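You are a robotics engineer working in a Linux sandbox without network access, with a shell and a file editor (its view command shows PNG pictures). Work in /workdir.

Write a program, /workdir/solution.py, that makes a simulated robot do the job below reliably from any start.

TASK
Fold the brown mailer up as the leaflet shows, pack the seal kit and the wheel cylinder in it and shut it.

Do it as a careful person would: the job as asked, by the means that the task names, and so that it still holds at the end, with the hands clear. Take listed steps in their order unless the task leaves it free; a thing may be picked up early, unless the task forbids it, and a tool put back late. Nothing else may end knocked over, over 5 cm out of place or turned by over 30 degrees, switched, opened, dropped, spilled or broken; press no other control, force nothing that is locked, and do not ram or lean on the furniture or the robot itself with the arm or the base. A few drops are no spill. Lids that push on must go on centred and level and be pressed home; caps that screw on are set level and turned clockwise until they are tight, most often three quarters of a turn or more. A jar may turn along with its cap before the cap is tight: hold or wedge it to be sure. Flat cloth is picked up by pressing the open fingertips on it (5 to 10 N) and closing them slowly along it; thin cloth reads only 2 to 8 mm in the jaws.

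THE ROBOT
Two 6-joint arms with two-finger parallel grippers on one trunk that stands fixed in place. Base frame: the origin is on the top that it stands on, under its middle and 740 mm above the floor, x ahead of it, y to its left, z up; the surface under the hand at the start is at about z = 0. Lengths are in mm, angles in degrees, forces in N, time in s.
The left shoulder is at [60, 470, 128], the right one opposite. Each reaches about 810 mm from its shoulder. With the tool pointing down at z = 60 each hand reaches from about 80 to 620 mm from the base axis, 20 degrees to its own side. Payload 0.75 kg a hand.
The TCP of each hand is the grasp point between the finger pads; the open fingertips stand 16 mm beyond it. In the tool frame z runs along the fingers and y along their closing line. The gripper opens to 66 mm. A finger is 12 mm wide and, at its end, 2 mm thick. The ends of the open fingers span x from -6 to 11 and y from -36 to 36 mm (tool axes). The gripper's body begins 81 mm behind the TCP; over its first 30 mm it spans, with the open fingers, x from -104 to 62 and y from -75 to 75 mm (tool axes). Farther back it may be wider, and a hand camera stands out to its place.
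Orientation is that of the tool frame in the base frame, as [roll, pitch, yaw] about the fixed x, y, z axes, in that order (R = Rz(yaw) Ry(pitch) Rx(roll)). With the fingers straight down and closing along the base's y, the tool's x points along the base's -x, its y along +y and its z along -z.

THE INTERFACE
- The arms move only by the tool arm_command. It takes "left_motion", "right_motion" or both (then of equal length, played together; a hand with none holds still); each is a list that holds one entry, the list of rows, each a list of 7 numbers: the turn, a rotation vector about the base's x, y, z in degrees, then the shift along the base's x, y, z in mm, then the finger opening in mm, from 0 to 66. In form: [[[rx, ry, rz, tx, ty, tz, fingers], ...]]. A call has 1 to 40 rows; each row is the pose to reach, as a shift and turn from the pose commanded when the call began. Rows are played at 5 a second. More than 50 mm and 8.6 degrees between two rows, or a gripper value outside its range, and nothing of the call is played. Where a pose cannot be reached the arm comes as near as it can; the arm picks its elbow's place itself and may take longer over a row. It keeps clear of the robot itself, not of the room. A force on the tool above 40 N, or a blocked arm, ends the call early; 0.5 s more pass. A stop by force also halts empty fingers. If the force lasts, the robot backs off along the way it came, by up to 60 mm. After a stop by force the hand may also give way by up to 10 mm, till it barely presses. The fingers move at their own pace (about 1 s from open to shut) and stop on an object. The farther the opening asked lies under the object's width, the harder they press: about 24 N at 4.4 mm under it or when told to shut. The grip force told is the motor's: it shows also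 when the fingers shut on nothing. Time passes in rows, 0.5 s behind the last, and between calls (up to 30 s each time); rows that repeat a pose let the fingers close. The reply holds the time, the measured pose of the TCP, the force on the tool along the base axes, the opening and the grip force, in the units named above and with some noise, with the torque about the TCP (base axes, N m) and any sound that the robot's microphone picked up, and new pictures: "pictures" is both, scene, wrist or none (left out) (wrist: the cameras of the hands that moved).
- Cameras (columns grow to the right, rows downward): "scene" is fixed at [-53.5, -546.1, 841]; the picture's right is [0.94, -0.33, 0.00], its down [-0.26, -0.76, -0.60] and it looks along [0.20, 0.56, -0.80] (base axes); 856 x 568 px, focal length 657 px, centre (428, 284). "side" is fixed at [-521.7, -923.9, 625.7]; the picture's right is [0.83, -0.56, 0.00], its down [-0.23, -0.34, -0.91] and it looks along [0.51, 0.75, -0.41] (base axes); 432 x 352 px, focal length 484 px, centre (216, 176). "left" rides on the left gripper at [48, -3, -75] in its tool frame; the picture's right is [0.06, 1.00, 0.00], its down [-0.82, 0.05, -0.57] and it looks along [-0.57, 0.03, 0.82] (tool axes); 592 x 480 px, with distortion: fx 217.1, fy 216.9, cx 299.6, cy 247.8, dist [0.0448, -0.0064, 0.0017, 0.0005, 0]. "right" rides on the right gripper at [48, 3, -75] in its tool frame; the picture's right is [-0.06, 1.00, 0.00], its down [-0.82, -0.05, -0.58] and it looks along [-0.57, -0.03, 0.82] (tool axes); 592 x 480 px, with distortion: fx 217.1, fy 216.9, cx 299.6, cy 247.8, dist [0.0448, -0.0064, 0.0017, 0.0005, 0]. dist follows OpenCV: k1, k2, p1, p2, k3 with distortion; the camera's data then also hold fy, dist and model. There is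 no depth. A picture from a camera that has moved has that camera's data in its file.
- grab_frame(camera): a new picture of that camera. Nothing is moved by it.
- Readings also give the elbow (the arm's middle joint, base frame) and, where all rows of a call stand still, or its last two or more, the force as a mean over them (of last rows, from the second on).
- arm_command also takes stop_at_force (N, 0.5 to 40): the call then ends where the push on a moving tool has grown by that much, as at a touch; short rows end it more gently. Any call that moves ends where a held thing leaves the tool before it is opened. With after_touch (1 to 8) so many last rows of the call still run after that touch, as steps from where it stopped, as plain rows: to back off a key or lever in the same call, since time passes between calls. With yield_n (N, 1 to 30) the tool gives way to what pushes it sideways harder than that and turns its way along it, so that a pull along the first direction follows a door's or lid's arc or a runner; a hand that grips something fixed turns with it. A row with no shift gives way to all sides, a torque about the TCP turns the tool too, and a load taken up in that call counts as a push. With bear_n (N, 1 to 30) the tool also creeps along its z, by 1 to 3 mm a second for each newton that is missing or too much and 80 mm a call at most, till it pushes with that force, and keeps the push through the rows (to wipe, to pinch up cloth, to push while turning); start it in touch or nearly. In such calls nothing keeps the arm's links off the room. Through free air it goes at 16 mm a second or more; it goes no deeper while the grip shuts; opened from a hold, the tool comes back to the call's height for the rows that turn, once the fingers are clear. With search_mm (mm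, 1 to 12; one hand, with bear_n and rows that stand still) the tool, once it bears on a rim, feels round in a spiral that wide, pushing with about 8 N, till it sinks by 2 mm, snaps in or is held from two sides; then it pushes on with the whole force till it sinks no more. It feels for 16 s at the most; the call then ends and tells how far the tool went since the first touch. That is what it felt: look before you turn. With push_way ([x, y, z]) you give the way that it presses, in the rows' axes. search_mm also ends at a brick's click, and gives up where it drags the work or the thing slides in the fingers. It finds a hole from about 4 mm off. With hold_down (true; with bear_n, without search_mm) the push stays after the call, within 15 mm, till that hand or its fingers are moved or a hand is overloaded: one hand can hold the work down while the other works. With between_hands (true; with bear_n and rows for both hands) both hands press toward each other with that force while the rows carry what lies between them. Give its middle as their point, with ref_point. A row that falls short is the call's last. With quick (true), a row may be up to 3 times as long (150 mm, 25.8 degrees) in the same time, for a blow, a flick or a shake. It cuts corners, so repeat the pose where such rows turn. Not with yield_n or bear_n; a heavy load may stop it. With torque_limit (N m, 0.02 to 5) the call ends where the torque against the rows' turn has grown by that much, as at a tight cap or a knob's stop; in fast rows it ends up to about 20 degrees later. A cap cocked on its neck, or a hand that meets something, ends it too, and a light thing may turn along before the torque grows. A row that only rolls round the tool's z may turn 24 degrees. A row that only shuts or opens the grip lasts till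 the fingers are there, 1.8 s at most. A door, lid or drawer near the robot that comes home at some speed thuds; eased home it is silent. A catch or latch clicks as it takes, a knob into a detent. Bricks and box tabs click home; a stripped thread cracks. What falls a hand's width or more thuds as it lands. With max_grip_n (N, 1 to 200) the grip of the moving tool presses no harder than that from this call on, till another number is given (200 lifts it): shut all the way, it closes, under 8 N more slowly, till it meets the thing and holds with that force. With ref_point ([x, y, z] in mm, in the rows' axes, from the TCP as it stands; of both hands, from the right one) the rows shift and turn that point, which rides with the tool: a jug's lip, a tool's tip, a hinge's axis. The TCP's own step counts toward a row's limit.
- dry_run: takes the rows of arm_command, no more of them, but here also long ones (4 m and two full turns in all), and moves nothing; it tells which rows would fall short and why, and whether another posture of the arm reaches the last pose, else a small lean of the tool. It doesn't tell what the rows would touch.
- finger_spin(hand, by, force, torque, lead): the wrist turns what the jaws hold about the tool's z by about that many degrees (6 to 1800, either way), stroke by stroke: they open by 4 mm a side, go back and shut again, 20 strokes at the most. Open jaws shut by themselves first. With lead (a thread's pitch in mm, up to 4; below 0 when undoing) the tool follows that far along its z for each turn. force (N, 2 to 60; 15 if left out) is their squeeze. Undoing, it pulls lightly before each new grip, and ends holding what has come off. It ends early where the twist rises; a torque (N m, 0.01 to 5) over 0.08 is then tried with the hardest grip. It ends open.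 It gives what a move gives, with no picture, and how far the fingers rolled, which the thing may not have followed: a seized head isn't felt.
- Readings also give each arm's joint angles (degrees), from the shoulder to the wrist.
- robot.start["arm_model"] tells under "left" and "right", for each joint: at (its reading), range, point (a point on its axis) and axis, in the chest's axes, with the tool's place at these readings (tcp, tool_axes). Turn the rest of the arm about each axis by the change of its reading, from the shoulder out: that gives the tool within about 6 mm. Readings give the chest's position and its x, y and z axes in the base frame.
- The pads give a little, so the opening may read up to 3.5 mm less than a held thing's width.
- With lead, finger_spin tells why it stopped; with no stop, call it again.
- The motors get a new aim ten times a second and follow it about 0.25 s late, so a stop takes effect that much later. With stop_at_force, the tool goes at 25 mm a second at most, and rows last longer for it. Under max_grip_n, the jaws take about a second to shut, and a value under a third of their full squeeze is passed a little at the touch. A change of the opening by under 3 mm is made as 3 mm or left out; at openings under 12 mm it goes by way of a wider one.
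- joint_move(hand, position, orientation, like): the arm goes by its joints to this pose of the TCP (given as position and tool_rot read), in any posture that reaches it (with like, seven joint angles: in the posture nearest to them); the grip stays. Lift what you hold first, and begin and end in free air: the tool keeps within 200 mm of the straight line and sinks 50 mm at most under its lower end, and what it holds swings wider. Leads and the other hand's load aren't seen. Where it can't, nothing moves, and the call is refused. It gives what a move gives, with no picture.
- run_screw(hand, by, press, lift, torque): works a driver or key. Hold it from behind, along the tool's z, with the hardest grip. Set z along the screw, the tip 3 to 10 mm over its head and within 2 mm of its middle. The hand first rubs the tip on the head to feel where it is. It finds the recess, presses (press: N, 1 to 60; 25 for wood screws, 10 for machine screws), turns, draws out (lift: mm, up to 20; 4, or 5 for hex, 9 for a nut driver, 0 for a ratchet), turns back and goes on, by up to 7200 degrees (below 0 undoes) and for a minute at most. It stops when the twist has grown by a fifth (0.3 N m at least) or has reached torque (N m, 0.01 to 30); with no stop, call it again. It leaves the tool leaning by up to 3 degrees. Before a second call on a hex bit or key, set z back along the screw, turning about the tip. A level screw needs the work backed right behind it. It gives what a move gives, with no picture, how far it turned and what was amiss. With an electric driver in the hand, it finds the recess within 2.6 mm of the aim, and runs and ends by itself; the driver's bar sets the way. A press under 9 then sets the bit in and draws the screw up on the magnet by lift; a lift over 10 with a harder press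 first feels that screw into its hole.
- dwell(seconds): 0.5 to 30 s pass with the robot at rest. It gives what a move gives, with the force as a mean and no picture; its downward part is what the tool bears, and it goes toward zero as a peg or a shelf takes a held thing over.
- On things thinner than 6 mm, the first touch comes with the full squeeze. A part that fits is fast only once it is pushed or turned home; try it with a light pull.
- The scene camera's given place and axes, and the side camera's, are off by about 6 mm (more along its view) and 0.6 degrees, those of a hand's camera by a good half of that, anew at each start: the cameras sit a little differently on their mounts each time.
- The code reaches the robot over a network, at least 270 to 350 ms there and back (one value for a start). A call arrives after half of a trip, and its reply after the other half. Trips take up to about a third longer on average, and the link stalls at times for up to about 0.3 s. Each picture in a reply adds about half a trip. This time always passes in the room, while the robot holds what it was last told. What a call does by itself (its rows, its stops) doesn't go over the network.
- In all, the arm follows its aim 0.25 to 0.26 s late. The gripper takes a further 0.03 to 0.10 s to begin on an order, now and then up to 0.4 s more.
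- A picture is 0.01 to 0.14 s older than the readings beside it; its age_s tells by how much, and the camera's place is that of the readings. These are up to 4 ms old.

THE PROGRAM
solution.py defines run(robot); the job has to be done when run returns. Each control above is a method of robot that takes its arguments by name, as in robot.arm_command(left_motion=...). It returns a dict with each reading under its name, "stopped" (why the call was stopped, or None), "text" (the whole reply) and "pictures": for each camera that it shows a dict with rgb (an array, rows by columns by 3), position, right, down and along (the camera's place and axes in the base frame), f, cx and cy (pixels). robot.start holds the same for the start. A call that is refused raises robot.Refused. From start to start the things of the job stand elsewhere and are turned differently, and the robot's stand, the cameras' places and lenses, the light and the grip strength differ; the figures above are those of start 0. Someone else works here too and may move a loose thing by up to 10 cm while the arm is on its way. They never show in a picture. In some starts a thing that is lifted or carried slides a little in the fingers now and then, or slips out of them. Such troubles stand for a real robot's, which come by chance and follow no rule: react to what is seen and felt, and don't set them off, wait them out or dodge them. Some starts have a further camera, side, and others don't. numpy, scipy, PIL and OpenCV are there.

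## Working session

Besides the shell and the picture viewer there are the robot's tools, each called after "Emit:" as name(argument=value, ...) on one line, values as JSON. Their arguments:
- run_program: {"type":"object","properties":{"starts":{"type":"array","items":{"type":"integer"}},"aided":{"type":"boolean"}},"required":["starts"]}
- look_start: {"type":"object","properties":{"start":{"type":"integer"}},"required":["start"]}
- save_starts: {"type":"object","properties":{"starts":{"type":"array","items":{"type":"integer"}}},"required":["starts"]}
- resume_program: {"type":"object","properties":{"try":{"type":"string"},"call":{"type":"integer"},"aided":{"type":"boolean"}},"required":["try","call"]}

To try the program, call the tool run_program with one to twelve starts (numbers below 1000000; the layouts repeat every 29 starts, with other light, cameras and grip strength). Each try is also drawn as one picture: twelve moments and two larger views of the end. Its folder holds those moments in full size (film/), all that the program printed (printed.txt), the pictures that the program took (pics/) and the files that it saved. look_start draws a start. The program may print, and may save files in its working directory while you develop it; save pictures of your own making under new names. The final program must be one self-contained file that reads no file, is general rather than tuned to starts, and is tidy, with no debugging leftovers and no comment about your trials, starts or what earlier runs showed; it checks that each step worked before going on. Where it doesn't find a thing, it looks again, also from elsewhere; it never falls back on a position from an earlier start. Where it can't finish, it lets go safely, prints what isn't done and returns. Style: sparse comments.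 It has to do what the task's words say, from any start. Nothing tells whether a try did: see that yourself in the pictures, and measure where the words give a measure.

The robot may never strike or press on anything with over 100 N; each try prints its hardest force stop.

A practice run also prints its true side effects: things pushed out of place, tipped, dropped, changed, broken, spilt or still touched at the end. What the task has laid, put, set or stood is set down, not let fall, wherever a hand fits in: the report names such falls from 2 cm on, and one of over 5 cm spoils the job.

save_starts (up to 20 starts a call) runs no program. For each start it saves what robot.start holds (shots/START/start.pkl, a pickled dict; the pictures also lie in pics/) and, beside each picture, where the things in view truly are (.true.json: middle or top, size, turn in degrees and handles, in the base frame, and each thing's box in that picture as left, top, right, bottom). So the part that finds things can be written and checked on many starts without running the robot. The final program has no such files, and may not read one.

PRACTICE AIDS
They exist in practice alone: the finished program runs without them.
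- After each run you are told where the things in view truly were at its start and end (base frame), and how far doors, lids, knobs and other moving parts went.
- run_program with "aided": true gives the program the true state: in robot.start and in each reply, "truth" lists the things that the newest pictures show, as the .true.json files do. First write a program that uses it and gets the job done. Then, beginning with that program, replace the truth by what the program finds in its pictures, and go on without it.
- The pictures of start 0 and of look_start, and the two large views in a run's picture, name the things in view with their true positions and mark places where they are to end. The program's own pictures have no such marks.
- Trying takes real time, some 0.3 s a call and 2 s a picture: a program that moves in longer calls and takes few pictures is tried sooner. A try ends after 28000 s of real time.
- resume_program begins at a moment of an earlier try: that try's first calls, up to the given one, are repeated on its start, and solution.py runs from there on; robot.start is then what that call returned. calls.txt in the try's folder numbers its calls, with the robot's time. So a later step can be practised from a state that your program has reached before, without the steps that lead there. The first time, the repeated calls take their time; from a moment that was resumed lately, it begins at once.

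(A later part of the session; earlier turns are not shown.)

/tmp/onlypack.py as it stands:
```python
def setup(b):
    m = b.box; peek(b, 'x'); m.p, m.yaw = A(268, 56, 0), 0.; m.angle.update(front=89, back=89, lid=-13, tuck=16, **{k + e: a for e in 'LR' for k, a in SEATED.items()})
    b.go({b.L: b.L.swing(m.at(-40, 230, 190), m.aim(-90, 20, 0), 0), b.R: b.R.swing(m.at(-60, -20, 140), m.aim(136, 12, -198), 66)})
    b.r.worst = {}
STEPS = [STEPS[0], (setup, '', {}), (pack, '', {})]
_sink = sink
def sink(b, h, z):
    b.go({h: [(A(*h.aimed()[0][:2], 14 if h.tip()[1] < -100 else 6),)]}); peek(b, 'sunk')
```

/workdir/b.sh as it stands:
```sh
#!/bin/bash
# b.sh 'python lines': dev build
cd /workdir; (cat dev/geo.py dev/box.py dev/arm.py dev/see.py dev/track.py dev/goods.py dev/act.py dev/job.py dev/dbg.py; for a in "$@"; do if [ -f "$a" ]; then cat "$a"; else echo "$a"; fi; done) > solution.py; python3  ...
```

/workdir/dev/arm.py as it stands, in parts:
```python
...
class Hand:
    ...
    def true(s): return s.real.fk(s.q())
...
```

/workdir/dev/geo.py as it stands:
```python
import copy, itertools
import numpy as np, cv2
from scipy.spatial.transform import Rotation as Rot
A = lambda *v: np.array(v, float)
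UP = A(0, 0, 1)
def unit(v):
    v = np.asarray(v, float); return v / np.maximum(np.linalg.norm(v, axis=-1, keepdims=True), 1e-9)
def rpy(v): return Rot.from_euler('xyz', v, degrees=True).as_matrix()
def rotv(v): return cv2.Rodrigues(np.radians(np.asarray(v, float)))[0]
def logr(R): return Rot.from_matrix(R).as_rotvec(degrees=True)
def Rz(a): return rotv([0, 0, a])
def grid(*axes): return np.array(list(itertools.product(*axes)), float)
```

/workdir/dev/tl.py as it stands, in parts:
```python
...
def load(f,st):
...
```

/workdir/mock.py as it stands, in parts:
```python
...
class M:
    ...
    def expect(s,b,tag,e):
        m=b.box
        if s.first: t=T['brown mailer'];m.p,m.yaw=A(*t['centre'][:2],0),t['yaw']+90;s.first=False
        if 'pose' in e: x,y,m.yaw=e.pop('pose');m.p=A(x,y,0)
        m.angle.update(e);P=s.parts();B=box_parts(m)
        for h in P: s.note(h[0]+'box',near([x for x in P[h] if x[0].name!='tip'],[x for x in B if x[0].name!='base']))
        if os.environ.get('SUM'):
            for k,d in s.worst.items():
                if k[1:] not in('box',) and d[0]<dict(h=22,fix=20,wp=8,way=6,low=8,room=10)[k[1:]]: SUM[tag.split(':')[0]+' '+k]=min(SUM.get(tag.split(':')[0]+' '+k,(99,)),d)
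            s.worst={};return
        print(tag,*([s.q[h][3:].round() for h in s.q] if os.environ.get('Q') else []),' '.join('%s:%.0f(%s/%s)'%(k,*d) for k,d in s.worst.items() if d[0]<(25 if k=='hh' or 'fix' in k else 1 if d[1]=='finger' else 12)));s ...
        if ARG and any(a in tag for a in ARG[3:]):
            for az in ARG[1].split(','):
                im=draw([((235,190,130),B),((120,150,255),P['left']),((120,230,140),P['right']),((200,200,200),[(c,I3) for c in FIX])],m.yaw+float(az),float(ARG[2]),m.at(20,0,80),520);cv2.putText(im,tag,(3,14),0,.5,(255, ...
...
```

```bash
cd /workdir; python3 - <<'E'
import json,glob
for n in range(29):
    T={t['name']:t for f in glob.glob(f'shots/{n}/pics/*.true.json') for t in json.load(open(f))['things']}
    print(n,[ (T[k]['centre'] if k in T else None) for k in ('seal kit','wheel cylinder')], end='; ')
E
echo; grep -n "finger" dev/chk.py | head; for t in -1 -3 -5; do ./b.sh /tmp/onlypack.py "GOODS[CYLINDER]['tilt']=$t"; sed "s/else 1 if d\[1\]=='finger' else 12/else 14/" mock.py > /tmp/mock2.py; OWN=1 python3 /tmp/mock2.py 25 2>&1 | grep -E 'pack:(sunk|down|look)|FAIL' | cut -c1-170 | tail -5; done
```

```text
0 [[77.0, -302.0, 20.0], [104.0, -210.0, 25.0]]; 1 [[81.0, -169.0, 20.0], [125.0, -255.0, 25.0]]; 2 [[109.0, -222.0, 20.0], [13.0, -222.0, 25.0]]; 3 [[18.0, -189.0, 20.0], [114.0, -199.0, 25.0]]; 4 [[127.0, -276.0, 20.0], [99.0, -184.0, 25.0]]; 5 [[154.0, -167.0, 20.0], [73.0, -218.0, 25.0]]; 6 [[134.0, -272.0, 20.0], [47.0, -232.0, 25.0]]; 7 [[56.0, -274.0, 20.0], [29.0, -182.0, 25.0]]; 8 [[138.0, -207.0, 20.0], [47.0, -177.0, 25.0]]; 9 [[113.0, -164.0, 20.0], [152.0, -252.0, 25.0]]; 10 [[102.0, -274.0, 20.0], [41.0, -200.0, 25.0]]; 11 [[152.0, -196.0, 20.0], [58.0, -178.0, 25.0]]; 12 [[49.0, -219.0, 20.0], [108.0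, -294.0, 25.0]]; 13 [[91.0, -275.0, 20.0], [114.0, -182.0, 25.0]]; 14 [[151.0, -272.0, 20.0], [56.0, -255.0, 25.0]]; 15 [[196.0, -218.0, 20.0], [102.0, -196.0, 25.0]]; 16 [[25.0, -247.0, 20.0], [119.0, -262.0, 25.0]]; 17 [[137.0, -206.0, 20.0], [42.0, -194.0, 25.0]]; 18 [[71.0, -216.0, 20.0], [94.0, -310.0, 25.0]]; 19 [[93.0, -268.0, 20.0], [88.0, -172.0, 25.0]]; 20 [[92.0, -315.0, 20.0], [127.0, -225.0, 25.0]]; 21 [[139.0, -255.0, 20.0], [143.0, -159.0, 25.0]]; 22 [[176.0, -163.0, 20.0], [266.0, -131.0, 25.0]]; 23 [[128.0, -182.0, 20.0], [129.0, -278.0, 25.0]]; 24 [[140.0, -204.0, 20.0], [48.0, -176.0, 25.0]]; 25 [[60.0, -222.0, 20.0], [115.0, -301.0, 25.0]]; 26 [[39.0, -245.0, 20.0], [49.0, -150.0, 25.0]]; 27 [[144.0, -224.0, 20.0], [51.0, -201.0, 25.0]]; 28 [[126.0, -186.0, 20.0], [98.0, -277.0, 25.0]]; 
16:    return Cvx('tip' if lo else 'finger',np.vstack([boxv(x,[sg*k for k in y],[z]) for x,y,z in L]),4)
pack:sunk 
pack:look 
pack:sunk rbox:4(finger/front)
pack:down rbox:4(finger/front)
pack:look 
pack:sunk 
pack:look 
pack:sunk rbox:7(finger/front)
pack:down rbox:7(finger/front)
pack:look 
pack:sunk 
pack:look 
pack:sunk rbox:5(cam/lid)
pack:down rbox:5(cam/lid)
pack:look 
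```

```bash
cd /workdir; wc -l dev/*.py; cat b.sh
```

```text
   109 dev/act.py
   165 dev/arm.py
    35 dev/box.py
    12 dev/c.py
    30 dev/cal4.py
    49 dev/chk.py
    90 dev/dbg.py
    13 dev/e10.py
    15 dev/ed.py
    12 dev/geo.py
    29 dev/goods.py
   456 dev/job.py
    15 dev/lay.py
    71 dev/lib0.py
    72 dev/plan.py
   170 dev/see.py
     8 dev/t1.py
    14 dev/t2.py
    30 dev/t3.py
    10 dev/tab.py
    22 dev/tl.py
    58 dev/track.py
    42 dev/tt.py
    21 dev/util.py
    24 dev/vt.py
     6 dev/x1.py
     9 dev/x10.py
     9 dev/x11.py
    17 dev/x2.py
    11 dev/x3.py
    34 dev/x4.py
    16 dev/x5.py
    11 dev/x6.py
    15 dev/x7.py
    11 dev/x8.py
     8 dev/x9.py
  1719 total
#!/bin/bash
# b.sh 'python lines': dev build
cd /workdir; (cat dev/geo.py dev/box.py dev/arm.py dev/see.py dev/track.py dev/goods.py dev/act.py dev/job.py dev/dbg.py; for a in "$@"; do if [ -f "$a" ]; then cat "$a"; else echo "$a"; fi; done) > solution.py; python3 -m py_compile solution.py
```

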